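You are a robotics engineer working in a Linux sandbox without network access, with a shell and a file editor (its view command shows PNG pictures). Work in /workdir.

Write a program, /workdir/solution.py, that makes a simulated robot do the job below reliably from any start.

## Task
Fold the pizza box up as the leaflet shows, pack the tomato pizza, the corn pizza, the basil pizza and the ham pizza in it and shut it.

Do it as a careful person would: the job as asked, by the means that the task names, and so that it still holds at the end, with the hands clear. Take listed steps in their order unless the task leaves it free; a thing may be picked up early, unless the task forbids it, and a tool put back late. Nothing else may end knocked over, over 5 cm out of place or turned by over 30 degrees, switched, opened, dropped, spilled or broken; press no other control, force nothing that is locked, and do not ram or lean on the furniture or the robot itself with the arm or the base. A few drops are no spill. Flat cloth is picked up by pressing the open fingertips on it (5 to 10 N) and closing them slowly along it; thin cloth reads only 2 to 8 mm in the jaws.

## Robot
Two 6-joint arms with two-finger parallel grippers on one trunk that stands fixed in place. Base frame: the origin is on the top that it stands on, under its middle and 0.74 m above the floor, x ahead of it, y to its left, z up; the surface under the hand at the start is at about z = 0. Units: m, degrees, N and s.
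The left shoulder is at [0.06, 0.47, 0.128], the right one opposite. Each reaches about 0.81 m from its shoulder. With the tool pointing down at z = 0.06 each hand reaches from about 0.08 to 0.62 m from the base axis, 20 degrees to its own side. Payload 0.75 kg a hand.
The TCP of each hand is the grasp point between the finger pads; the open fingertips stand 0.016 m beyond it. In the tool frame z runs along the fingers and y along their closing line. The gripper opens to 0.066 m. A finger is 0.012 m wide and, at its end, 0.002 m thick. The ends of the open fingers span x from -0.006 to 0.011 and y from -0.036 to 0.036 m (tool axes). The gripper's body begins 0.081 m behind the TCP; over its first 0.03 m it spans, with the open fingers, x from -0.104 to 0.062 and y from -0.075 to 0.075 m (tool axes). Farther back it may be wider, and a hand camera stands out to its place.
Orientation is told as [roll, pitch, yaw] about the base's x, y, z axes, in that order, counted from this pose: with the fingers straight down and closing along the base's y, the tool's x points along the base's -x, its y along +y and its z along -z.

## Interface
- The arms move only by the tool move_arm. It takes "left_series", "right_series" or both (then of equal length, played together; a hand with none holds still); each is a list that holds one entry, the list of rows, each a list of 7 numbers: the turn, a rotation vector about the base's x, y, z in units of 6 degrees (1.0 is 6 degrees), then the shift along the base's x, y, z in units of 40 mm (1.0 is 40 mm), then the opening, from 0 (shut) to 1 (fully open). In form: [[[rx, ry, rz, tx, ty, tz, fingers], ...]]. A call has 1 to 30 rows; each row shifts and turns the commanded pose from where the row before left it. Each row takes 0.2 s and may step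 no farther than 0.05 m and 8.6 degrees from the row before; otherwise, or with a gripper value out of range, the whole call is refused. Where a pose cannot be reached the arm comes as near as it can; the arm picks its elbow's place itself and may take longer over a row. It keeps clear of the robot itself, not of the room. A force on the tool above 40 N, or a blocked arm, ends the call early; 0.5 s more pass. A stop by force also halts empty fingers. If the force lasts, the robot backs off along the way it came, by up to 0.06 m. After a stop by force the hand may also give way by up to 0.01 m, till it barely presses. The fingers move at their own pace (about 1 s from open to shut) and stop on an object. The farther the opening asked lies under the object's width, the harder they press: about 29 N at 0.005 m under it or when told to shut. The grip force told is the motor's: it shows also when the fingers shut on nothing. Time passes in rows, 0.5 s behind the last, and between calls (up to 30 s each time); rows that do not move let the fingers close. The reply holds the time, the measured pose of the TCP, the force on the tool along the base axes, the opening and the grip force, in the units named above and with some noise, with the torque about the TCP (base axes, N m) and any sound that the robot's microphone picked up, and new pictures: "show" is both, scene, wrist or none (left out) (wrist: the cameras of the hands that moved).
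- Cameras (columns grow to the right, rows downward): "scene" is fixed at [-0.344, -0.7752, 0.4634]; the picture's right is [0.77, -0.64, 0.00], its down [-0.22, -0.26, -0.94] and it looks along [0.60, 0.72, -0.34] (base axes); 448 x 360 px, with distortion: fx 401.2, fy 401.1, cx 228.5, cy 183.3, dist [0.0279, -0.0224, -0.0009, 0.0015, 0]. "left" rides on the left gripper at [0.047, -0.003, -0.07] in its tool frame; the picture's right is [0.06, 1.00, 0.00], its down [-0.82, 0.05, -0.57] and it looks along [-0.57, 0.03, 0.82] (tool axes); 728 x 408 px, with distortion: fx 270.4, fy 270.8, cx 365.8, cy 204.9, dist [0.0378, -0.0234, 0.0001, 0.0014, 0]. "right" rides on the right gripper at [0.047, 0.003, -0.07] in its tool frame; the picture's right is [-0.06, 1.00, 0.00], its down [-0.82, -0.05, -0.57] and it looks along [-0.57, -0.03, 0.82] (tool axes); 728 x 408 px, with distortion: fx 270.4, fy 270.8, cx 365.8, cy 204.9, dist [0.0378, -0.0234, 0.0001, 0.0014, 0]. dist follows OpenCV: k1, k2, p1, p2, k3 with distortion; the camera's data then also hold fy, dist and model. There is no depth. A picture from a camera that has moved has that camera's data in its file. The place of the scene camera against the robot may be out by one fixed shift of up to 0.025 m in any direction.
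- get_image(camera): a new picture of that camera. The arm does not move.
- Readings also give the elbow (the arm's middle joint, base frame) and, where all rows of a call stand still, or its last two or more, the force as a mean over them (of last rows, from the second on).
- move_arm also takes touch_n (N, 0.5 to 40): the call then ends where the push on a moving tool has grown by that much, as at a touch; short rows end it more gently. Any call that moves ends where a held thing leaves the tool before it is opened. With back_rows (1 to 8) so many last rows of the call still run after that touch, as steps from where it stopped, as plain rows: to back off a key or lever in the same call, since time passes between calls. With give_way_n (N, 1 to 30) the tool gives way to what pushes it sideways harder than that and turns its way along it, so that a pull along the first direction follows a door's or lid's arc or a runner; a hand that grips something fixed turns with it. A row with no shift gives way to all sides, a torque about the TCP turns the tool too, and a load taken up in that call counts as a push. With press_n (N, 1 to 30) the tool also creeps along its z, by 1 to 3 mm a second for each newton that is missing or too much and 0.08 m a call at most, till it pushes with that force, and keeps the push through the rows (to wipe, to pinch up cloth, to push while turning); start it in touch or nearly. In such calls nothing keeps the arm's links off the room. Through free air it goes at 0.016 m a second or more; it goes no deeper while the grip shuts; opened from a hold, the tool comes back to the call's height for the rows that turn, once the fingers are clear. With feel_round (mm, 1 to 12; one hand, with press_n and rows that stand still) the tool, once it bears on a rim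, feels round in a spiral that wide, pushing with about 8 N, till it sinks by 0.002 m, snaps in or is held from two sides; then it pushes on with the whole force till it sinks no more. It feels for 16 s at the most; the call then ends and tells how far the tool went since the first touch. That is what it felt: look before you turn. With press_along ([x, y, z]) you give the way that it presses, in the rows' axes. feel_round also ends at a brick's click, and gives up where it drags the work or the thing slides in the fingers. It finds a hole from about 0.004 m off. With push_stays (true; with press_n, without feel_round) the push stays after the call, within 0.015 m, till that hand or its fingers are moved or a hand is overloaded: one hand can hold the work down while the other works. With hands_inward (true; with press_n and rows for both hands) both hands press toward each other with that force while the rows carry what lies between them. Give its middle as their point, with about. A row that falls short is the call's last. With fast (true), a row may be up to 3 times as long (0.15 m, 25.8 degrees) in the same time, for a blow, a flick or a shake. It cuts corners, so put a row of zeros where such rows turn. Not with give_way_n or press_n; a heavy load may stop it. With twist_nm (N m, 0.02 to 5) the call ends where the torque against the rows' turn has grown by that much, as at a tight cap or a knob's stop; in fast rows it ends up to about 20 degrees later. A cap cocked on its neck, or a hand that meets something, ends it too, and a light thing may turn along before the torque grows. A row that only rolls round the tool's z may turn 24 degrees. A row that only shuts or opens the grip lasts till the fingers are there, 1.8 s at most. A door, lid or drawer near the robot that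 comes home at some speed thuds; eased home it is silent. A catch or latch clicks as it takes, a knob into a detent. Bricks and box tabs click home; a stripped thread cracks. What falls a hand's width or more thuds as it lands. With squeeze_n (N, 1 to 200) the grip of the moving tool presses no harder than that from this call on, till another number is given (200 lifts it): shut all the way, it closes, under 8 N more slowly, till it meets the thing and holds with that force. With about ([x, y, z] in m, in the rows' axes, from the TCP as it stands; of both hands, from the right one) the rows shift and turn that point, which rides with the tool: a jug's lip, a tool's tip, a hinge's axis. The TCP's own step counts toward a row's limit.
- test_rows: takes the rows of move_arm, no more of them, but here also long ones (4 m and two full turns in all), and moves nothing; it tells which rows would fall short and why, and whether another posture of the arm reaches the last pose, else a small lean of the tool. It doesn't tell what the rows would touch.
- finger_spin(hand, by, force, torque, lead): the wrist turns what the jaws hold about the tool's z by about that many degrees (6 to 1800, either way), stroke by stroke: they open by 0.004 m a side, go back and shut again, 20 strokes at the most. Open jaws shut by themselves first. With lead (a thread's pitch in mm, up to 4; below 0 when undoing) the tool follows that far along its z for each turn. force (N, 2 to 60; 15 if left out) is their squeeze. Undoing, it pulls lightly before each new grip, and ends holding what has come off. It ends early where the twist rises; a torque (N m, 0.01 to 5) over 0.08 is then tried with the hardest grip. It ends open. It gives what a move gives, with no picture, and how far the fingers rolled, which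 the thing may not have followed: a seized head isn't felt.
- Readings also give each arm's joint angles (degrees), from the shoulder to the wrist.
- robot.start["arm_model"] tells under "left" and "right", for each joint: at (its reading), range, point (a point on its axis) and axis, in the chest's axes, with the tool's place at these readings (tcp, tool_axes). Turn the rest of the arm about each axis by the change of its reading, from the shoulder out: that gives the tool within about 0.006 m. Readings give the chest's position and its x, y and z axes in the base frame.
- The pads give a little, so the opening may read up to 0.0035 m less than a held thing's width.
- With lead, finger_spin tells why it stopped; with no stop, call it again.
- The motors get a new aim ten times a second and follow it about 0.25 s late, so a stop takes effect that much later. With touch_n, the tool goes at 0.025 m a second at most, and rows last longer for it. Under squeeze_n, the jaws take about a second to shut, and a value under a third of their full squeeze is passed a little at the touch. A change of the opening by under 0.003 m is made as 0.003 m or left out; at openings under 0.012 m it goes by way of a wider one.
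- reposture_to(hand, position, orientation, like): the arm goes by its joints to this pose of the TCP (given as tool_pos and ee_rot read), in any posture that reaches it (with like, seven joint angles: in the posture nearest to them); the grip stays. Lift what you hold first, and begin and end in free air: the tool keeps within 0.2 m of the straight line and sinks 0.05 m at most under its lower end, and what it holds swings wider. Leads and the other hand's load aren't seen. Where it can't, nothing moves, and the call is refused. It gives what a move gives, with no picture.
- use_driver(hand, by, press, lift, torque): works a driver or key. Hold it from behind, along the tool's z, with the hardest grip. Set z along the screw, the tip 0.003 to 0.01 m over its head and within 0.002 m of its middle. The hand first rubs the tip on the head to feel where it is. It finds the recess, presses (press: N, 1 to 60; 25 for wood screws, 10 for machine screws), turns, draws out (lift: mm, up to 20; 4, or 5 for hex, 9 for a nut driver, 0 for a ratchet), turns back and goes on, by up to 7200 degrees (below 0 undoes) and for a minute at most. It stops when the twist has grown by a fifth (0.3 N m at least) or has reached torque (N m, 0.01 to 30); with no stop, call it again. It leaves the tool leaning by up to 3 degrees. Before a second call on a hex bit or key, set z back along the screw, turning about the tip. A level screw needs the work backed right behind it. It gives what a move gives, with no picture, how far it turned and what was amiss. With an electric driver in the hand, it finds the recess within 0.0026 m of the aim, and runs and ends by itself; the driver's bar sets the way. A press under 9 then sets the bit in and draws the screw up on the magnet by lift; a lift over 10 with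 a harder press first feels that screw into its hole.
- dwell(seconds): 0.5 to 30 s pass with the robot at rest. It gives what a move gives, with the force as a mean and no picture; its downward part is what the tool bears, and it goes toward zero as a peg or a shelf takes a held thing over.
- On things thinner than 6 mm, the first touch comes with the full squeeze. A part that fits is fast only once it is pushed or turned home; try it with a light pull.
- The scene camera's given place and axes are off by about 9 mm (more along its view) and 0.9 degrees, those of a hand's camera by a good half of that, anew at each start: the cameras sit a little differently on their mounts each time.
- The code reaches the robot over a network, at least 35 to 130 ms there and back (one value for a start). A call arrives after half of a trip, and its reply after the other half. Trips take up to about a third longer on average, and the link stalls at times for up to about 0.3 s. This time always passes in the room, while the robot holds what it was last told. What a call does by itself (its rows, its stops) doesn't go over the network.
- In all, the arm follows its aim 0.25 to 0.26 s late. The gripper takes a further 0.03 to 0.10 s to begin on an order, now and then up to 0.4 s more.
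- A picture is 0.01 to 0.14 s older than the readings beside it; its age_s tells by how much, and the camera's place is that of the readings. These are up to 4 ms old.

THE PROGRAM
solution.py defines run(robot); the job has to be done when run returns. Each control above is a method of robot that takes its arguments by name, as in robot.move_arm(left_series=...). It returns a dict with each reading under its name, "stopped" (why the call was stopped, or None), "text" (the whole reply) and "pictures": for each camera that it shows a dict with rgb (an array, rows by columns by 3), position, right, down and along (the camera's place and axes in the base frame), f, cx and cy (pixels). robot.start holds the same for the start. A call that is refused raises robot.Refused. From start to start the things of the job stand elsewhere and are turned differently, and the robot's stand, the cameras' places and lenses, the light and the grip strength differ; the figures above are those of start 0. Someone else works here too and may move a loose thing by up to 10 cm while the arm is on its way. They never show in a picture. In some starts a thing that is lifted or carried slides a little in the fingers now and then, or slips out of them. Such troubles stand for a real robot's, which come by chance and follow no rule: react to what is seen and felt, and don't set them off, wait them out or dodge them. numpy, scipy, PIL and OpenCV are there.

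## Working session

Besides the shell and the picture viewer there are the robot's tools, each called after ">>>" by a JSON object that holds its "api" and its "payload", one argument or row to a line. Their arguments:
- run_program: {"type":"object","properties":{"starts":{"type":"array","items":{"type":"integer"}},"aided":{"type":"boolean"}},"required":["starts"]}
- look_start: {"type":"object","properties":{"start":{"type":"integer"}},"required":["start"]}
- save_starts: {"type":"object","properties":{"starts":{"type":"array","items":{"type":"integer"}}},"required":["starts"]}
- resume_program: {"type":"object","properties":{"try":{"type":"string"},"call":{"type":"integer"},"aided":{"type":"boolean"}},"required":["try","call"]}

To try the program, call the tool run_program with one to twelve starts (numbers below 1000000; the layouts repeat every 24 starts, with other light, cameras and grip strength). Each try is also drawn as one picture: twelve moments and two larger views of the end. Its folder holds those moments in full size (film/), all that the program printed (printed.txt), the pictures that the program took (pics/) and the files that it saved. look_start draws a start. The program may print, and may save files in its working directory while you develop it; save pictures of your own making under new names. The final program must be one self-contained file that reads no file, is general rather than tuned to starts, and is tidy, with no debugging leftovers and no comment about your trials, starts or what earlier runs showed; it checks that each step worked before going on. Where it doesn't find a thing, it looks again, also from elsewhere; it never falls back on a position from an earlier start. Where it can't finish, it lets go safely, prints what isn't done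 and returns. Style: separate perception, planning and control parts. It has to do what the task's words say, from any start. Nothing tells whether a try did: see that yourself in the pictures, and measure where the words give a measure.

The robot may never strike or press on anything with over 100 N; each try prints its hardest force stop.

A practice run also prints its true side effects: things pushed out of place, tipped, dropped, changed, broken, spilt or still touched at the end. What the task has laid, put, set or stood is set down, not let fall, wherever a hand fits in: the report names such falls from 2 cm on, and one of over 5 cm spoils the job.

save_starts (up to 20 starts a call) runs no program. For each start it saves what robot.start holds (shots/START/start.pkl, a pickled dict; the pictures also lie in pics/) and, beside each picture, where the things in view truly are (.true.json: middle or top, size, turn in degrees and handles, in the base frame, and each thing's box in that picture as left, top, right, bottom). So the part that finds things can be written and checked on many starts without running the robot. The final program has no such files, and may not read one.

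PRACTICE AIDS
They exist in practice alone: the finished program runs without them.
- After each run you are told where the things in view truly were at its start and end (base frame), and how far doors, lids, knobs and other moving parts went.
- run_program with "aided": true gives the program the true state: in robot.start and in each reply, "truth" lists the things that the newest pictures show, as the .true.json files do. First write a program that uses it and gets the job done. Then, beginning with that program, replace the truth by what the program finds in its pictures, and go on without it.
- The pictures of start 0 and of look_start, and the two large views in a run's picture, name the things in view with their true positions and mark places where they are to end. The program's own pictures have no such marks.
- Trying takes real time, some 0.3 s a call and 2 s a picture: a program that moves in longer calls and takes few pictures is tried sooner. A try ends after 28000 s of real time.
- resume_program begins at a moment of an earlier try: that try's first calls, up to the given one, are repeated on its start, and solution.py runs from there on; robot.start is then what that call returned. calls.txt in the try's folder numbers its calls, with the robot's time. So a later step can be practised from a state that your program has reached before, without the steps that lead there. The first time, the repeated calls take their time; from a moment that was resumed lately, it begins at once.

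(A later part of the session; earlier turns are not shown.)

```bash
cd /workdir; cat src/d_control.py src/e_bench.py
```

```text
# =============================================================== control

class Aim:
    """A place for the fingertips: pose, opening, and a push that acts lever along the closing line."""

    def __init__(self, position, axes, opening, push=(0, 0, 0), lever=0.0):
        self.position = np.array(position, float)
        self.axes = axes
        self.opening = opening
        self.push = np.array(push, float)
        self.lever = lever

    @property
    def firm(self):
        return np.linalg.norm(self.push) >= 3

    def but(self, **changes):
        return Aim(**{**vars(self), **changes})

    def shifted(self, shift):
        return self.but(position=self.position + shift)

    def toward(self, other, share):
        mix = lambda a, b: a + (b - a) * share
        return Aim(mix(self.position, other.position), rot(rotvec(other.axes @ self.axes.T) * share) @ self.axes,
                   mix(self.opening, other.opening), mix(self.push, other.push), mix(self.lever, other.lever))


class Hand:
    """One arm: its readings, its commanded pose, and the feed-forward for its soft joints."""

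    FULL = 0.066
    PLAY = np.radians([0.37, 0.55, 0.47, 0.2, 0.17, 0.33])       # lag that friction causes
    SAG = np.radians([0.0, 0.15, 0.14, 1.0, 0.5, 0.0])          # per N m of the arm's weight
    MOST_BIAS = np.radians([1.5, 1.2, 1.2, 3.0, 2.5, 2.0])
    STIFFNESS = np.array([135.0, 245.0, 228.0, 50.0, 95.0, 25.0])

    def __init__(self, name, start):
        self.name = name
        self.model = ArmModel(start["arm_model"][name], np.array(start["chest position"]))
        self.mount = None       # the camera's pose from the fingertips
        self.white = None       # the colour in which the camera shows the table
        self.bias = np.zeros(6)
        self.lean = np.zeros(6)
        self.read(start)
        self.commanded = self.model.chain(self.q)[:2]
        self.was_halted = True
        self.aim, self.aim_q = Aim(*self.pose(), self.opening), self.q

    def read(self, reply):
        get = lambda key: np.array(reply[f"{self.name}_{key}"], float)
        coarse = np.radians(get("joint angles"))[ArmModel.JOINTS]
        self.q, ok = self.model.solve(get("tool_pos"), from_rpy(get("ee_rot")), coarse)
        if not ok or np.abs(self.q - coarse).max() > 0.01:
            self.q = coarse
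        self.opening = float(get("gripper_width"))
        self.force = get("wrist_force")
        self.grip = float(get("finger_force"))

    def pose(self):
        return self.model.tip(self.q)

    def tips(self, toward):
        """The two fingertips, the one that lies toward this direction last."""
        position, axes = self.pose()
        half = axes[:, 1] * np.sign(axes[:, 1] @ toward) * self.opening / 2
        return position - half, position + half

    def miss(self):
        return self.pose()[0] - self.aim.position

    def correct(self, correction):
        """Takes new corrections of the arm, and restates the aim with them."""
        self.model.correction = correction
        position, axes = self.model.tip(self.aim_q)
        self.aim = self.aim.but(position=position, axes=axes)

    def halted(self):
        """After a stop the robot holds the hand where it stands."""
        self.was_halted = True
        self.commanded = self.model.chain(self.q - self.SAG * self.model.weight_torque(self.q))[:2]

    def learn(self, share=1.0):
        """Puts what the joints miss into the feed-forward; a joint that has to turn back takes up its play."""
        miss = self.aim_q - self.q
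        self.bias = np.clip(self.bias + share * miss, -self.MOST_BIAS, self.MOST_BIAS)
        self.lean = np.where(np.abs(miss) > np.radians(0.08), np.sign(miss), self.lean)

    def strain(self, q, aim):
        """How far the joints' command must lie ahead for the aim's push."""
        return self.model.force_torque(q, aim.push, aim.lever) / self.STIFFNESS

    def rows(self, aims):
        """Rows of move_arm for a series of close aims; advances the commanded pose.

        In free air a joint keeps its lag; against something firm it lags only while it turns."""
        rows, q, lean, (position, axes) = [], self.aim_q, self.lean, self.commanded
        for aim in aims:
            new_q, ok = self.model.reach(aim.position, aim.axes, q)
            if not ok:
                raise Unfinished(f"the {self.name} hand cannot reach {aim.position.round(3)}")
            kept = 0.0 if aim.firm else lean
            lean, q = np.clip(kept + (new_q - q) / np.radians(0.15), -1, 1), new_q
            ahead = self.PLAY * lean - self.SAG * self.model.weight_torque(q) + self.bias + self.strain(q, aim)
            p, m, _, _ = self.model.chain(q + ahead)
            spin, shift = np.degrees(rotvec(m @ axes.T)), p - position
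            spin *= min(1.0, 8.5 / (np.linalg.norm(spin) + 1e-9))
            shift *= min(1.0, 0.049 / (np.linalg.norm(shift) + 1e-9))
            position, axes = position + shift, rot(np.radians(spin)) @ axes
            rows.append([*map(float, spin / 6), *map(float, shift / 0.04),
                         float(np.clip(aim.opening / self.FULL, 0, 1))])
        return rows, (aims[-1], q, lean, (position, axes))

    def commit(self, state):
        self.aim, self.aim_q, self.lean, self.commanded = state


def spaced(start, aims, step, degrees):
    """The way through the aims, cut into rows no longer than step and degrees."""
    series = []
    for aim in aims:
        far = max(np.linalg.norm(aim.position - start.position) / step,
                  np.degrees(np.linalg.norm(rotvec(aim.axes @ start.axes.T))) / degrees,
                  abs(aim.opening - start.opening) / 0.015,
                  np.linalg.norm(aim.push - start.push) / 3)
        count = max(1, int(np.ceil(far - 1e-6)))
        series += [start.toward(aim, (k + 1) / count) for k in range(count)]
        start = aim
    return series


class Arms:
    """Moves the hands and takes their pictures."""

    def __init__(self, robot):
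        self.robot = robot
        self.hands = {name: Hand(name, robot.start) for name in ("left", "right")}
        self.clicks = 0

    def call(self, control, **arguments):
        """Calls a control of the robot and takes in its readings."""
        try:
            reply = getattr(self.robot, control)(**arguments)
        except self.robot.Refused as refusal:
            raise Unfinished(f"{control} was refused: {refusal}") from refusal
        for hand in self.hands.values() if control != "get_image" else ():
            hand.read(reply)
        self.clicks += reply["text"].count("click")
        return reply

    def restart(self, hand, q):
        """Sends a hand in free air to these joint angles, which makes its commanded pose known."""
        position, axes = hand.model.chain(q)[:2]
        self.call("reposture_to", hand=hand.name, position=[float(v) for v in position],
                  orientation=[float(v) for v in to_rpy(axes)], like=[float(v) for v in np.insert(np.degrees(q), 2, 0)])
        hand.commanded, hand.was_halted = (position, axes), False
        hand.aim, hand.aim_q, hand.bias = Aim(*hand.pose(), hand.aim.opening), hand.q, np.zeros(6)

    def move(self, ways, step=0.03, degrees=6.5, **options):
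        """Takes each hand of {hand: [aims]} through its aims, the hands together."""
        series = {hand: spaced(hand.aim, aims, step, degrees) for hand, aims in ways.items()}
        count, first = max(len(aims) + aims[-1].firm for aims in series.values()), 0
        while first < count:
            parts = {hand: (aims + aims[-1:] * count)[first:min(first + 30, count)] for hand, aims in series.items()}
            rows = {f"{hand.name}_series": [hand.rows(aims)[0]] for hand, aims in parts.items()}
            reply = self.call("move_arm", **rows, **options)
            short = [float(gap) for gap in re.findall(r"short by ([\d.]+) m", reply["text"])]
            stopped = reply["stopped"] or ("out of reach" if max(short, default=0) > 3 * MM else "")
            row = re.search(r"row (\d+)", stopped)
            done = int(row[1]) if row else 30
            for hand, aims in parts.items():
                hand.commit(hand.rows(aims[:max(done, 1)])[1])
            for hand in self.hands.values() if stopped else ():
                hand.halted()
                series.setdefault(hand, [hand.aim])
            if stopped and "left the tool" not in stopped:
                raise Stopped(stopped)
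            first += max(done - bool(stopped), 1)

    def go(self, hand, *aims, **options):
        self.move({hand: list(aims)}, **options)

    def track(self, hand, *aims, rows=3, **options):
        """Goes through the aims in short calls, and after each makes up for what the load has bent the arm."""
        series = spaced(hand.aim, aims, 4 * MM, 4.0)
        for first in range(0, len(series), rows):
            self.go(hand, *series[first:first + rows], **options)
            hand.learn(0.7)

    def travel(self, hand, goal, height):
        """Takes a hand through free air: up to this height, across with the wrist unwinding, and down."""
        raised = lambda aim: aim.but(push=(0, 0, 0)).shifted(UP * max(0, height - aim.position[2]))
        if hand.was_halted:
            self.go(hand, raised(hand.aim))
            self.restart(hand, hand.q)
        hand.bias = np.zeros(6)
        start, end, model = raised(hand.aim), raised(goal), hand.model
        first, last = model.reach(start.position, start.axes, hand.aim_q)[0], model.posture(end.position, end.axes)
        across = []
        for share in np.linspace(0, 1, int(np.abs(last - first).max() / np.radians(15)) + 2)[1:-1]:
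            q = first + (last - first) * share
            position, axes = model.tip(q)
            aim = start.toward(end, share).but(axes=axes)
            across.append(aim if model.reach(aim.position, axes, q)[1] else aim.but(position=position))
        self.go(hand, start, *across, end, goal)

    def settle(self, hand, within=1.0 * MM, tries=3):
        """Corrects a hand in free air by its readings."""
        for _ in range(tries):
            turned = np.linalg.norm(rotvec(hand.pose()[1] @ hand.aim.axes.T))
            near = np.linalg.norm(hand.miss()) < within and turned < np.radians(0.5)
            hand.learn()
            if near:
                break
            self.go(hand, hand.aim)

    def dwell(self, seconds):
        self.call("dwell", seconds=seconds)

    def picture(self, name):
        return self.call("get_image", camera=name)["pictures"][name]


# =============================================================== planning: the hands at the box

DOWN = (0, 0, -1)
SIDES = {"near": -1, "far": 1}


def cos(degrees):
    return np.cos(np.radians(degrees))


def sin(degrees):
    return np.sin(np.radians(degrees))


def sweep(first, last, step):
    """Values from first to last, both included, no more than step apart."""
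    return np.linspace(first, last, int(np.ceil(abs(last - first) / step)) + 1)


class Bench:
    """The two hands at the box. Places are in mm and, like directions, in the box's frame."""

    CLEAR = 0.11        # height of the fingertips at which a hand crosses over the box's walls

    def __init__(self, robot):
        self.arms = Arms(robot)
        self.world = World(self.arms.hands)
        self.lid_hand = self.front_hand = None
        self.lid_side = 0       # sign of the base's y toward the lid

    # ---- places

    def way(self, direction):
        return self.world.frame()[1] @ np.array(direction, float)

    def local(self, position):
        origin, axes = self.world.frame()
        return (position - origin) @ axes / MM

    def aim(self, place, fingers, camera, opening=66, push=(0, 0, 0)):
        return Aim(self.world.frame()[0] + self.way(place) * MM, tool_axes(self.way(fingers), self.way(camera)),
                   opening * MM, self.way(push))

    def panel(self, name, folds=None):
        """Matrix and shift of a panel, with some creases at other angles than they have now."""
        angles = [np.radians((folds or {}).get(crease, self.world.angle(crease))) for crease in Box.NAMES]
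        mats, shifts = panel_poses(angles, (np.zeros(3), np.eye(3)))
        return mats[Box.NAMES.index(name)], shifts[Box.NAMES.index(name)] / MM

    def on_panel(self, name, flat, folds=None):
        mat, shift = self.panel(name, folds)
        return mat @ flat + shift

    def side(self, hand):
        """Sign of the box's y toward a hand's shoulder."""
        return 1 if hand is self.lid_hand else -1

    # ---- moves in free air

    def travel(self, hand, goal, height=0.0):
        self.arms.travel(hand, goal, max(self.CLEAR, height))

    def park(self, hand):
        side = np.sign(hand.model.shoulder[1])
        self.travel(hand, Aim([0.24, 0.36 * side, 0.25], tool_axes(DOWN, [-0.3, side, 0]), Hand.FULL))

    def let_go(self, hand):
        """Takes the load off a hand wherever it is, opens it a little and draws it back along its fingers."""
        position, axes = hand.pose()
        free = Aim(position, axes, min(Hand.FULL, hand.opening + 12 * MM))
        hand.aim, hand.aim_q, hand.bias = free.but(opening=hand.aim.opening), hand.q, np.zeros(6)
        back = unit(UP - axes[:, 2]) * max(20 * MM, self.CLEAR - position[2])
        self.arms.go(hand, free, free, free.shifted(back), step=0.012)

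    # ---- looking

    def look(self, hand):
        return self.world.observe(hand, self.arms.picture(hand.name))

    def vantage(self, x, y, camera, high=135):
        """A pose from which the camera looks steeply down."""
        return self.aim((x, y, high), 0.3 * np.array(camera) + DOWN, camera)

    def overview(self, hand, out=130, high=170):
        return self.vantage(0, out * self.side(hand), (0, self.side(hand), 0), high)

    def inspect(self, hand, spot):
        """Looks at the box from a spot that goes with it; goes after the box if it has moved."""
        for attempt in range(6):
            goal = spot()
            self.travel(hand, goal)
            if not self.look(hand):
                self.travel(hand, self.overview(hand, 130 - 20 * attempt, 170 + 15 * attempt), 0.17)
                self.look(hand)
            elif np.linalg.norm(spot().position - goal.position) < 25 * MM:
                return
        raise Unfinished("the box is not to be seen")

    def find_box(self):
        """Finds the flat blank, and with it where the cameras and the fingertips truly are."""
        self.world.loosen(0.03, 8, self.rough_place())
        self.lid_side = np.sign(np.sin(self.world.place[2]))
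        self.lid_hand, self.front_hand = list(self.arms.hands.values())[::int(self.lid_side)]
        for hand in (self.lid_hand, self.front_hand):
            side = self.side(hand)
            self.find_camera(hand)
            self.inspect(hand, lambda: self.overview(hand))
            for x, lean, camera in ((0.19, 0.1, (-1, 1)), (0.21, -0.2, (1, 0.6))):
                y = self.lid_side * side
                spot = Aim([x, self.world.place[1] + 0.11 * y, 0.12],
                           tool_axes([lean, 0, -1], [camera[0], camera[1] * y, 0]), Hand.FULL)
                self.travel(hand, spot)
                self.look(hand)
            self.park(hand)

    def rough_place(self):
        """Both hands look over the table, from elsewhere if need be, till one place of the blank stands out."""
        for x, y, z in ((0.2, 0.26, 0.2), (0.22, 0.18, 0.25), (0.16, 0.34, 0.28)):
            views = []
            for hand in self.arms.hands.values():
                side = np.sign(hand.model.shoulder[1])
                hand.aim = hand.aim.but(opening=Hand.FULL)
                self.arms.restart(hand, hand.model.posture(np.array([x, y * side, z]), from_rpy([0, 20, -70 * side])))
                picture = self.arms.picture(hand.name)
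                hand.white = table_colour(picture)
                views.append(View(picture, hand.white))
            finds = [[search_place(view, [0.2, 0.08 * side, side * np.pi / 2], self.world.angles, 0.12, 42)
                      for view in views] for side in (1, -1)]
            worse, better = sorted(finds, key=lambda find: find[0][1] + find[1][1])
            place, score = max(better, key=lambda find: find[1])
            if score > 15 and score > 1.3 * max(find[1] for find in worse):
                return place
        raise Unfinished("the flat box is not to be seen")

    def find_camera(self, hand):
        """Measures how a hand's camera sits, by the outline of the fingers against the card."""
        best = 0
        for out in (110, 150, 70):
            spot, shots = self.overview(hand, out, 130), []
            self.travel(hand, spot)
            for opening in (Hand.FULL / 2, Hand.FULL):
                self.arms.go(hand, *[spot.but(opening=opening)] * 4)
                view, (position, axes) = View(self.arms.picture(hand.name), hand.white), hand.pose()
                mount = (shots[0][0].position, shots[0][0].axes) if shots else ((view.position - position) @ axes,
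                                                                              axes.T @ view.axes)
                shots.append((view.at(*mount), hand.opening))
            mount, quality = fit_mount(shots)
            if quality > best:
                hand.mount, best = mount, quality
            if best > 0.7:
                return
        if best < 0.4:
            raise Unfinished(f"the {hand.name} camera does not show its fingers")

    # ---- holding and moving the box

    def hold(self, hand, y, newtons=20):
        """Presses the box's bottom down with both fingertips."""
        side = self.side(hand)
        touch = self.aim((0, y, 3), (0, -0.55 * side, -1), (0, side, 0))
        self.travel(hand, touch.shifted(10 * MM * UP))
        self.arms.go(hand, touch, touch.but(push=-newtons * UP), step=0.005)

    def unhold(self, hand):
        free = hand.aim.but(push=(0, 0, 0))
        self.arms.go(hand, free, free.shifted((self.CLEAR - free.position[2]) * UP))

    def place_box(self, side, x, y):
        """Carries the box by a side wall till it stands square at this place (y counts toward the lid)."""
        hand, goal = self.lid_hand, np.array([x, y * self.lid_side, np.pi / 2 * self.lid_side])
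        for attempt in range(4):
            self.inspect(hand, lambda: self.vantage(60 * SIDES[side], 110, (0, 1, 0)))
            miss = np.abs(self.world.place - goal)
            if miss[:2].max() < (7 + 2 * attempt) * MM and miss[2] < np.radians(3 + attempt):
                return
            self.carry(hand, f"{side} wall", goal)
        raise Unfinished("the box does not stay where it is put")

    def carry(self, hand, wall, goal):
        arms, world, place = self.arms, self.world, self.world.place
        grip = self.aim(self.on_panel(wall, (105 * np.sign(Box.PANELS[wall][1][0]), 20, 1.5)), DOWN, (0, 1, 0), 0)
        self.travel(hand, grip.but(opening=50 * MM))
        arms.go(hand, grip, grip, squeeze_n=200)
        if hand.opening > 0.9 * MM:
            before, spin = hand.pose(), rot(UP * (goal[2] - place[2]))
            end = grip.but(position=spin @ (grip.position - [*place[:2], 0]) + [*goal[:2], 0], axes=spin @ grip.axes)
            arms.go(hand, grip.shifted(4 * MM * UP), end.shifted(4 * MM * UP), end, step=0.01, degrees=3)
            position, axes = hand.pose()
            turned = rotvec(axes @ before[1].T)[2]
            middle = position + rot(UP * turned) @ ([*place[:2], 0] - before[0])
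            world.loosen(0, 0, [*middle[:2], place[2] + turned])
        free = hand.aim.but(opening=50 * MM)
        arms.go(hand, free, free.shifted(60 * MM * UP))
        world.loosen(5 * MM, 2)
        world.expect(wall, world.angle(wall), 4)
```

```bash
cd /workdir; cat src/f_fold.py src/z_run.py dev.py mock.py
```

```text
# =============================================================== planning: folding

class Fold(NamedTuple):
    """How a panel that lies flat on the table is creased."""
    crease: str
    edge: tuple         # panel and flat place of the edge that the outer finger catches
    camera: tuple       # side on which the hand's camera stands
    along: float        # where the hand works, along the crease toward the camera
    vantage: tuple      # where the hand looks at the panel
    enough: float       # degrees at which the panel has to come to rest
    bend: float         # degrees to which it is bent for that, as card springs back
    height: float = 50  # how high the panel may stand


FOLDS = {fold.crease: fold for fold in (
    Fold("near wall", ("near wall", (-136.5, 0)), (0, 1, 0), 20, (-60, 110), 87, 158),
    Fold("far wall", ("far wall", (136.5, 0)), (0, 1, 0), 20, (60, 110), 87, 158),
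    Fold("inner wall", ("inner wall", (0, -198)), (-1, 0, 0), 0, (0, -120), 76, 148),
    Fold("front wall", ("inner wall", (0, -150)), (-1, 0, 0), 0, (0, -110), 14, 42, height=90),
    Fold("lid flap", ("lid flap", (0, 356.5)), (1, 0, 0), 30, (45, 290), 84, 155),
    Fold("far wing", ("far wing", (123.7, 230)), (0, 1, 0), 0, (55, 280), 87, 159),
    Fold("near wing", ("near wing", (-123.7, 230)), (0, 1, 0), 0, (-55, 280), 87, 159),
)}


class Stroke:
    """One fingertip pins the card inside a crease; the other draws the panel up as the hand rolls and closes."""

    ROLL = 41           # degrees; the card clings to a finger that leans further
    PRESS = 24          # N on the pinning fingertip

    def __init__(self, bench, hand, fold, bend):
        self.bench, self.hand, self.fold, self.bend = bench, hand, fold, bend
        _, middle, outward, _ = Box.PANELS[fold.crease]
        self.out = np.array([*outward, 0.0])
        self.hinge = np.array([*middle, 3.0]) + np.array(fold.camera) * fold.along
        edge = bench.on_panel(fold.edge[0], (*fold.edge[1], 1.5)) - self.hinge
        reach, self.rise = edge @ self.out, max(0.0, edge[2] + 1.5)
        self.radius = np.hypot(reach, self.rise)
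        self.flat = self.rise < 0.24 * reach
        self.inset = np.clip(61 - reach, 4.5, 15 if self.flat else self.radius - 8)

    def at(self, roll, opening, under=0, press=PRESS, pull=0):
        """The inner fingertip at its place; under is how much narrower than that the fingers are told to be."""
        across = self.out * cos(roll) + UP * sin(roll)
        aim = self.bench.aim(self.hinge - self.out * self.inset + across * opening / 2,
                             self.out * sin(roll) - UP * cos(roll), self.fold.camera,
                             max(0, opening - under), -press * UP - pull * self.out)
        return aim.but(lever=-opening / 2 * MM * np.sign(aim.axes[:, 1] @ self.bench.way(across)))

    def span(self, roll):
        """The opening at which the outer fingertip stays at the panel's edge."""
        return self.inset * cos(roll) + np.sqrt(max(0, self.radius ** 2 - (self.rise + self.inset * sin(roll)) ** 2))

    def last_opening(self):
        """The opening at which the rolled hand has bent the panel fully."""
        inset = max(3, self.inset - self.slip())
        return (inset * sin(self.bend) + 1.5 * cos(self.bend) + 1.5) / sin(self.bend - self.ROLL)

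    def run(self):
        self.set_down()
        self.draw_up()
        if self.bend > 90 and (self.hand.grip > 2 or not self.flat):
            self.close()
        self.bench.arms.dwell(8)
        self.release()

    def set_down(self):
        bench, arms, hand = self.bench, self.bench.arms, self.hand
        over = self.at(0, 66, press=0)
        bench.travel(hand, over.shifted(bench.way(self.out * 6 + UP * 8) * MM))
        arms.settle(hand)
        arms.go(hand, over.shifted(6 * MM * UP), over, self.at(0, 66, press=7), step=0.004)
        if self.rise > 2.5 or hand.tips(bench.way(self.out))[0][2] < hand.tips(bench.way(self.out))[1][2] + 2 * MM:
            bench.world.touched(hand, hand.aim.lever, Box.CARD)

    def draw_up(self):
        arms, hand, opening = self.bench.arms, self.hand, self.span(0)
        first, pull = -np.degrees(max(0, 3.2 - self.rise) / opening), 7 * self.flat
        arms.go(hand, self.at(0, 66), self.at(first, 66), *[self.at(first, opening, 1)] * 2,
                squeeze_n=16 if self.flat else 10)
        arms.go(hand, *[self.at(first, opening, 8, pull=pull)] * 2)
        if self.flat:
            slack = hand.opening / MM - opening
            arms.go(hand, *[self.at(roll, self.span(roll) + slack, 8 + max(0, slack), pull=pull * (roll < 30))
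                            for roll in (*np.arange(first + 1, 18, 1.5), *sweep(18, self.ROLL, 2))])
            return
        for before, roll in zip((first, 12, 24), (12, 24, self.ROLL)):
            opening = max(self.last_opening(), hand.opening / MM + max(-6, self.span(roll) - self.span(before)))
            arms.go(hand, self.at(roll, opening, min(6, opening - self.last_opening())), degrees=3)

    def slip(self):
        """How far the pinning fingertip has slid toward the crease."""
        tip = self.bench.local(self.hand.tips(self.bench.way(self.out))[0])
        return self.inset + (tip - self.hinge) @ self.out

    def close(self):
        hand, before = self.hand, np.inf
        while self.last_opening() + 1 < hand.opening / MM < before - 0.7:
            before, end = hand.opening / MM, self.last_opening()
            opening = max(end, before - 2)
            self.bench.arms.go(hand, self.at(self.ROLL, opening, min(6, opening - end)), squeeze_n=13)

    def release(self):
        """Opens with the card still pinned, so that the panel does not push the box away as it springs back."""
        hand, opening = self.hand, min(62, self.hand.opening / MM) + 3.5
        self.inset -= self.slip()
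        hand.aim = hand.aim.but(opening=opening * MM)
        free = self.at(self.ROLL - 5, 66, press=0)
        self.bench.arms.go(hand, *[self.at(self.ROLL, wider, press=12) for wider in sweep(opening, 66, 3)],
                           self.at(self.ROLL, 66, press=0), free,
                           free.shifted(self.bench.way(UP * 30 + self.out * 4) * MM),
                           free.shifted((20 + self.fold.height) * MM * UP))


def crease(bench, name):
    """Strokes a panel up till it is seen to rest far enough."""
    fold, hand, world = FOLDS[name], bench.lid_hand, bench.world
    bend = fold.bend
    for attempt in range(10):
        bench.inspect(hand, lambda: bench.vantage(*fold.vantage, fold.camera))
        angle = world.angle(name)
        if angle >= fold.enough:
            return
        bend = min(bend + 3 * (angle > 70), 170)
        try:
            Stroke(bench, hand, fold, bend).run()
        except Stopped:
            bench.let_go(hand)
        world.loosen(7 * MM, 2)
        world.expect(name, min(0.62 * (bend - 8), angle + 40), 30)
        for ear in Box.NAMES:
            if Box.PANELS[ear][0] == name and "ear" in ear:
                world.expect(ear, -10, 12)
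    raise Unfinished(f"the {name} does not stay up")


def fold_side_walls(bench):
    """The near wall goes first where the mast leaves room for it; the box is then carried to where both are free."""
    room = np.linalg.norm((bench.local(np.zeros(3)) - [-108, FOLDS["near wall"].along, 0])[:2])
    first, second = ("near", "far") if room >= 128 else ("far", "near")
    crease(bench, f"{first} wall")
    bench.place_box(first, 0.185 + 0.007 * SIDES[first], 0.115)
    crease(bench, f"{second} wall")


def turn_ear(bench, hand, side, end, bend):
    """Takes an ear loosely between the fingers from above, and turns it in."""
    arms, world, ear, wall = bench.arms, bench.world, f"{side} {end} ear", f"{side} wall"
    outward = np.array([*Box.PANELS[ear][2], 0])
    flat = np.array([116.5 * SIDES[side], 0, 1.5]) + outward * (129 if end == "front" else 126)

    def at(angle, opening, lean=91):
        return bench.aim(bench.on_panel(ear, flat, {ear: angle, wall: lean}), DOWN,
                         bench.panel(ear, {ear: angle, wall: 90})[0] @ outward, opening)
    first, rest = world.angle(ear), 0.67 * (bend - 12)
    around = at(first, 30, world.angle(wall))
    bench.travel(hand, around.shifted(35 * MM * UP))
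    arms.go(hand, around, at(first, 5), step=0.01)
    arms.go(hand, *[at(angle, 5) for angle in sweep(first, bend, 6)])
    arms.dwell(8)
    arms.go(hand, *[at(angle, 9) for angle in sweep(bend - 5, rest, 6)], at(rest, 24), at(rest, 24).shifted(70 * MM * UP))
    world.expect(ear, 0.62 * (bend - 8), 3)
    world.expect(wall, world.angle(wall) - 2, 3)
    world.loosen(2 * MM, 1)


def fold_ears(bench, end):
    """One hand holds the box down while the other turns both ears at one end in."""
    hand, holder = (bench.front_hand, bench.lid_hand)[::1 if end == "front" else -1]
    way = bench.side(hand)
    bench.inspect(holder, lambda: bench.overview(holder, 100, 130))
    bench.hold(holder, 60 if end == "front" else -30)
    for side in ("far", "near"):
        ear = f"{side} {end} ear"
        bench.world.expect(ear, bench.world.angle(ear), 10)
        bench.inspect(hand, lambda: bench.vantage(50 * SIDES[side], 150 * way, (0, way, 0)))
        turn_ear(bench, hand, side, end, 153)
    bench.inspect(hand, lambda: bench.vantage(0, 150 * way, (0, way, 0)))
    bench.park(hand)
    bench.unhold(holder)
    bench.park(holder)


def fold_front_ears(bench):
    bench.place_box("far", 0.195, 0.115)
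    fold_ears(bench, "front")


def fold_back_ears(bench):
    bench.place_box("near", 0.195, 0.025)
    fold_ears(bench, "back")


def crease_front_wall(bench):
    crease(bench, "inner wall")
    crease(bench, "front wall")


def crease_lid(bench):
    for name in ("lid flap", "far wing", "near wing"):
        crease(bench, name)


# =============================================================== the job

STEPS = (
    ("find the box", Bench.find_box),
    ("fold the side walls", fold_side_walls),
    ("fold the front ears", fold_front_ears),
    ("crease the front wall", crease_front_wall),
)
"""development harness (not part of the solution)"""
import pickle,glob,os,sys,time,traceback
for _f in sorted(glob.glob('/workdir/src/*.py')): exec(compile(open(_f).read(),_f,'exec'))
np.set_printoptions(suppress=True,linewidth=200,precision=1)
LOG=None; B=None; RB=None; K=[0]; VERB=set(); FAILS=[0]
def log(*a):
    global LOG
    LOG=LOG or open('log.txt','a',buffering=1); print(*a,file=LOG)
class Counting:
    def __init__(s,robot,n=0): s.r=robot; s.n=n; s.start=robot.start; s.Refused=robot.Refused; s.truth={}; s.fresh={}; s.see(robot.start)
    def see(s,r):
        if r.get('pictures'):
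            s.fresh={t['name'].replace('pizza box ',''):t for t in r.get('truth') or []}; s.truth.update(s.fresh)
    def __getattr__(s,k):
        def f(**kw):
            r=getattr(s.r,k)(**kw); s.n+=1; s.see(r)
            odd=[l for l in r['text'].split('\n') if not l.startswith(('left_','right_','time','chest','left joints','right joints','taken'))]
            odd=' | '.join(odd).replace('; the commanded pose is now the measured one','')
            if odd and 'left the tool' not in odd: log('  [call %d]'%s.n,odd[:260])
            return r
        return f
def nm(k):
    a,b=('far','near') if B.lid_side>0 else ('near','far')
    return k.replace('right',a).replace('left',b).replace(' side',' wall').replace('lid wing','wing')
def short(n): return ''.join(w[0] for w in n.split()) if n not in('lid','far wing','near wing','front wall','back wall') else {'lid':'lid','far wing':'fwg','near wing':'nwg','front wall':'FW','back wall':'BW'}[n]
def tangles(): return {nm(k):round(t['now']) for k,t in RB.fresh.items() if 'now' in t}
def boxerr():
    b=RB.fresh.get('pizza box')
    return '' if not b else f"err {(B.local(np.array(b['centre']))-[0,0,2]).round().astype(int)} {(b['yaw']+90-np.degrees(B.world.state[26])+180)%360-180:.0f}"+(f" TILT {b['tilt']}" if b['tilt'] else '')
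def show(pic,name,tag,view=None):
    im=np.ascontiguousarray(pic['rgb'][...,::-1]).copy()
    if view is not None:
        try:
            for p in box_edges(view,B.world.frame(),B.world.angles)[2]: cv2.circle(im,tuple(np.round(p).astype(int)),1,(0,0,255),-1)
        except Exception: pass
    if name!='scene': im=im[::-1,::-1].copy()
    cv2.putText(im,f'{K[0]} {tag}',(5,20),0,.6,(0,255,255),2); cv2.imwrite(f's{K[0]:03d}.jpg',im); K[0]+=1
def who(h): return 'F' if h is B.front_hand else 'L'
def rep(h,tag=''):
    p,R=h.pose(); A=B.world.frame()[1]
    log('   ',tag,who(h),'tip',B.local(p),'miss',h.miss()@A*1000,np.degrees(rotvec(R@h.aim.axes.T))@A,'w',round(h.opening*1000,1),h.grip,'f',h.force@A)
def snap(h,tag='',only=''):
    name=h if isinstance(h,str) else h.name; pic=B.arms.picture(name); show(pic,name,tag)
    log('   snap',K[0]-1,tag,' '.join(f'{short(n)}={v}' for n,v in tangles().items() if v),boxerr()); return pic
_observe=World.observe
def observe(w,hand,pic):
    pickle.dump((w,hand.name,pic,RB.fresh,B.lid_side),open(f'look{K[0]:03d}.pkl','wb')); t=time.time(); r=_observe(w,hand,pic); t=time.time()-t
    show(pic,hand.name,'ok' if r else 'FAIL',w.view(hand,pic)); T=tangles()
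    log(f' look {K[0]-1} c{RB.n}',who(hand),'' if r else 'FAIL',(w.state[24:26]*1000).round().astype(int),round(np.degrees(w.state[26]*B.lid_side)-90),boxerr(),
        ' '.join(f"{short(n)}={round(w.angle(n))}"+(f'/{T[n]}' if n in T and abs(T[n]-w.angle(n))>1.5 else '') for n in Box.NAMES if n in T and (abs(T[n])>1 or abs(w.angle(n))>1.5)),f'{t:.1f}s' if t>3 else '')
    FAILS[0]+=not r
    if FAILS[0]>4: raise RuntimeError('too many failed looks')
    return r
World.observe=observe
_fm=fit_mount
def fit_mount(shots):
    m,q=_fm(shots); log(' mount',(m[0]-shots[0][0].position)*1000,np.degrees(rotvec(m[1]@shots[0][0].axes.T)),round(q,2)); return m,q
_sp=search_place
def search_place(view,place,angles,radius,degrees,*a):
    r=_sp(view,place,angles,radius,degrees,*a)
    if degrees>40: log(' search',r[0]*[1000,1000,57.3],round(r[1],1))
    return r
_touched=World.touched
def touched(w,h,lever,height):
    z=h.pose()[0][2]; _touched(w,h,lever,height); log('    touch dz',round((h.pose()[0][2]-z)*1000,1))
World.touched=touched
def traced(cls,name):
    f=getattr(cls,name)
    def g(s,*a,**k):
        r=f(s,*a,**k)
        if 'stroke' in VERB or name=='close': rep(s.hand,f'{name} d={s.inset:.0f} slip={s.slip():.0f} end={s.last_opening():.0f}')
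        return r
    setattr(cls,name,g)
for _n in ('set_down','draw_up','close'): traced(Stroke,_n)
def save(name):
    B.arms.robot=None; pickle.dump((B,RB.n,RB.truth),open(f'ck_{name}.pkl','wb')); B.arms.robot=RB; log('== checkpoint',name,'call',RB.n)
def begin(robot,ck=None):
    global B,RB
    if ck:
        B,n,T=pickle.load(open(glob.glob(f'/workdir/runs/{ck[0]}*/ck_{ck[1]}.pkl')[0],'rb')); RB=B.arms.robot=Counting(robot,n); RB.truth={**T,**RB.truth}
    else: RB=Counting(robot); B=Bench(RB)
    return B
def job(robot,ck=None,last=99,then=None):
    begin(robot,ck); first=int(ck[1])+1 if ck else 0
    try:
        for k,(what,step) in list(enumerate(STEPS))[first:last+1]:
            log('##',k,what); step(B); save(k)
        if then: then(B)
    except Exception as e: log('!! FAILED',repr(e),'call',RB.n); log([f'{f.name}:{f.lineno}' for f in traceback.extract_tb(e.__traceback__)]); print('FAILED',repr(e))
"""kinematic mock: runs the planner with perfect looks; reports joint ranges"""
import sys; sys.path.insert(0,'/workdir')
import dev,pickle,json,glob,numpy as np
from dev import *
def truth(k):
    T={}
    for f in glob.glob(f'/workdir/shots/{k%24}/**/*.true.json',recursive=True):
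        d=json.load(open(f)); d=d if isinstance(d,list) else d.get('things',d)
        for t in d: T[t['name']]=t
    return T
class R:
    class Refused(Exception): pass
def make(k):
    r=R(); r.start=pickle.load(open(f'/workdir/shots/{k}/start.pkl','rb')); b=Bench(r); A=b.arms; b.qs=[]; b.calls=0; b.rows=0; b.pics=0; dev.B=b; dev.log=lambda *a:0
    def move(ways,step=.03,degrees=6.5,**o):
        b.calls+=1
        for h,aims in ways.items():
            for a in spaced(h.aim,aims,step,degrees):
                try: h.commit(h.rows([a])[1])
                except Unfinished: print('UNREACHED',who(h),b.local(a.position),np.degrees(h.aim_q)); raise
                h.q=h.aim_q; h.opening=max(a.opening,.002); b.rows+=1; b.qs.append((who(h),b.step,np.degrees(h.q),a))
    def restart(h,q): h.q=h.aim_q=q; h.aim=Aim(*h.pose(),h.aim.opening); h.commanded=h.model.chain(q)[:2]; h.was_halted=False
    def look(h): b.pics+=1; return True
    A.move=move; A.restart=restart; A.dwell=lambda s:0; b.look=look; b.world.touched=lambda *a:0
    t=truth(k)['pizza box']
    def rough():
        for h in A.hands.values():
            s=np.sign(h.model.shoulder[1]); restart(h,h.model.posture(np.array([.2,.26*s,.2]),from_rpy([0,20,-70*s])))
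        return [*t['centre'][:2],(np.radians(t['yaw']+90)+np.pi)%(2*np.pi)-np.pi]
    b.rough_place=rough; b.find_camera=lambda h: b.travel(h,b.overview(h,110,130))
    return b
if __name__=='__main__':
    for k in map(int,sys.argv[1:]) if sys.argv[1:] else range(24):
        b=make(k)
        try:
            for b.step,(what,step) in enumerate(STEPS): step(b)
        except Unfinished as e: print(k,'FAIL',what,e,[f.name for f in traceback.extract_tb(e.__traceback__)][1:])
        if sys.argv[1:]:
            for w in 'LF':
                for s in range(len(STEPS)):
                    q=np.array([q for h,st,q,_ in b.qs if h==w and st==s])
                    if len(q): print(w,s,q.min(0).round(),q.max(0).round())
            print(k,'calls',b.calls,'rows',b.rows,'pics',b.pics)
```

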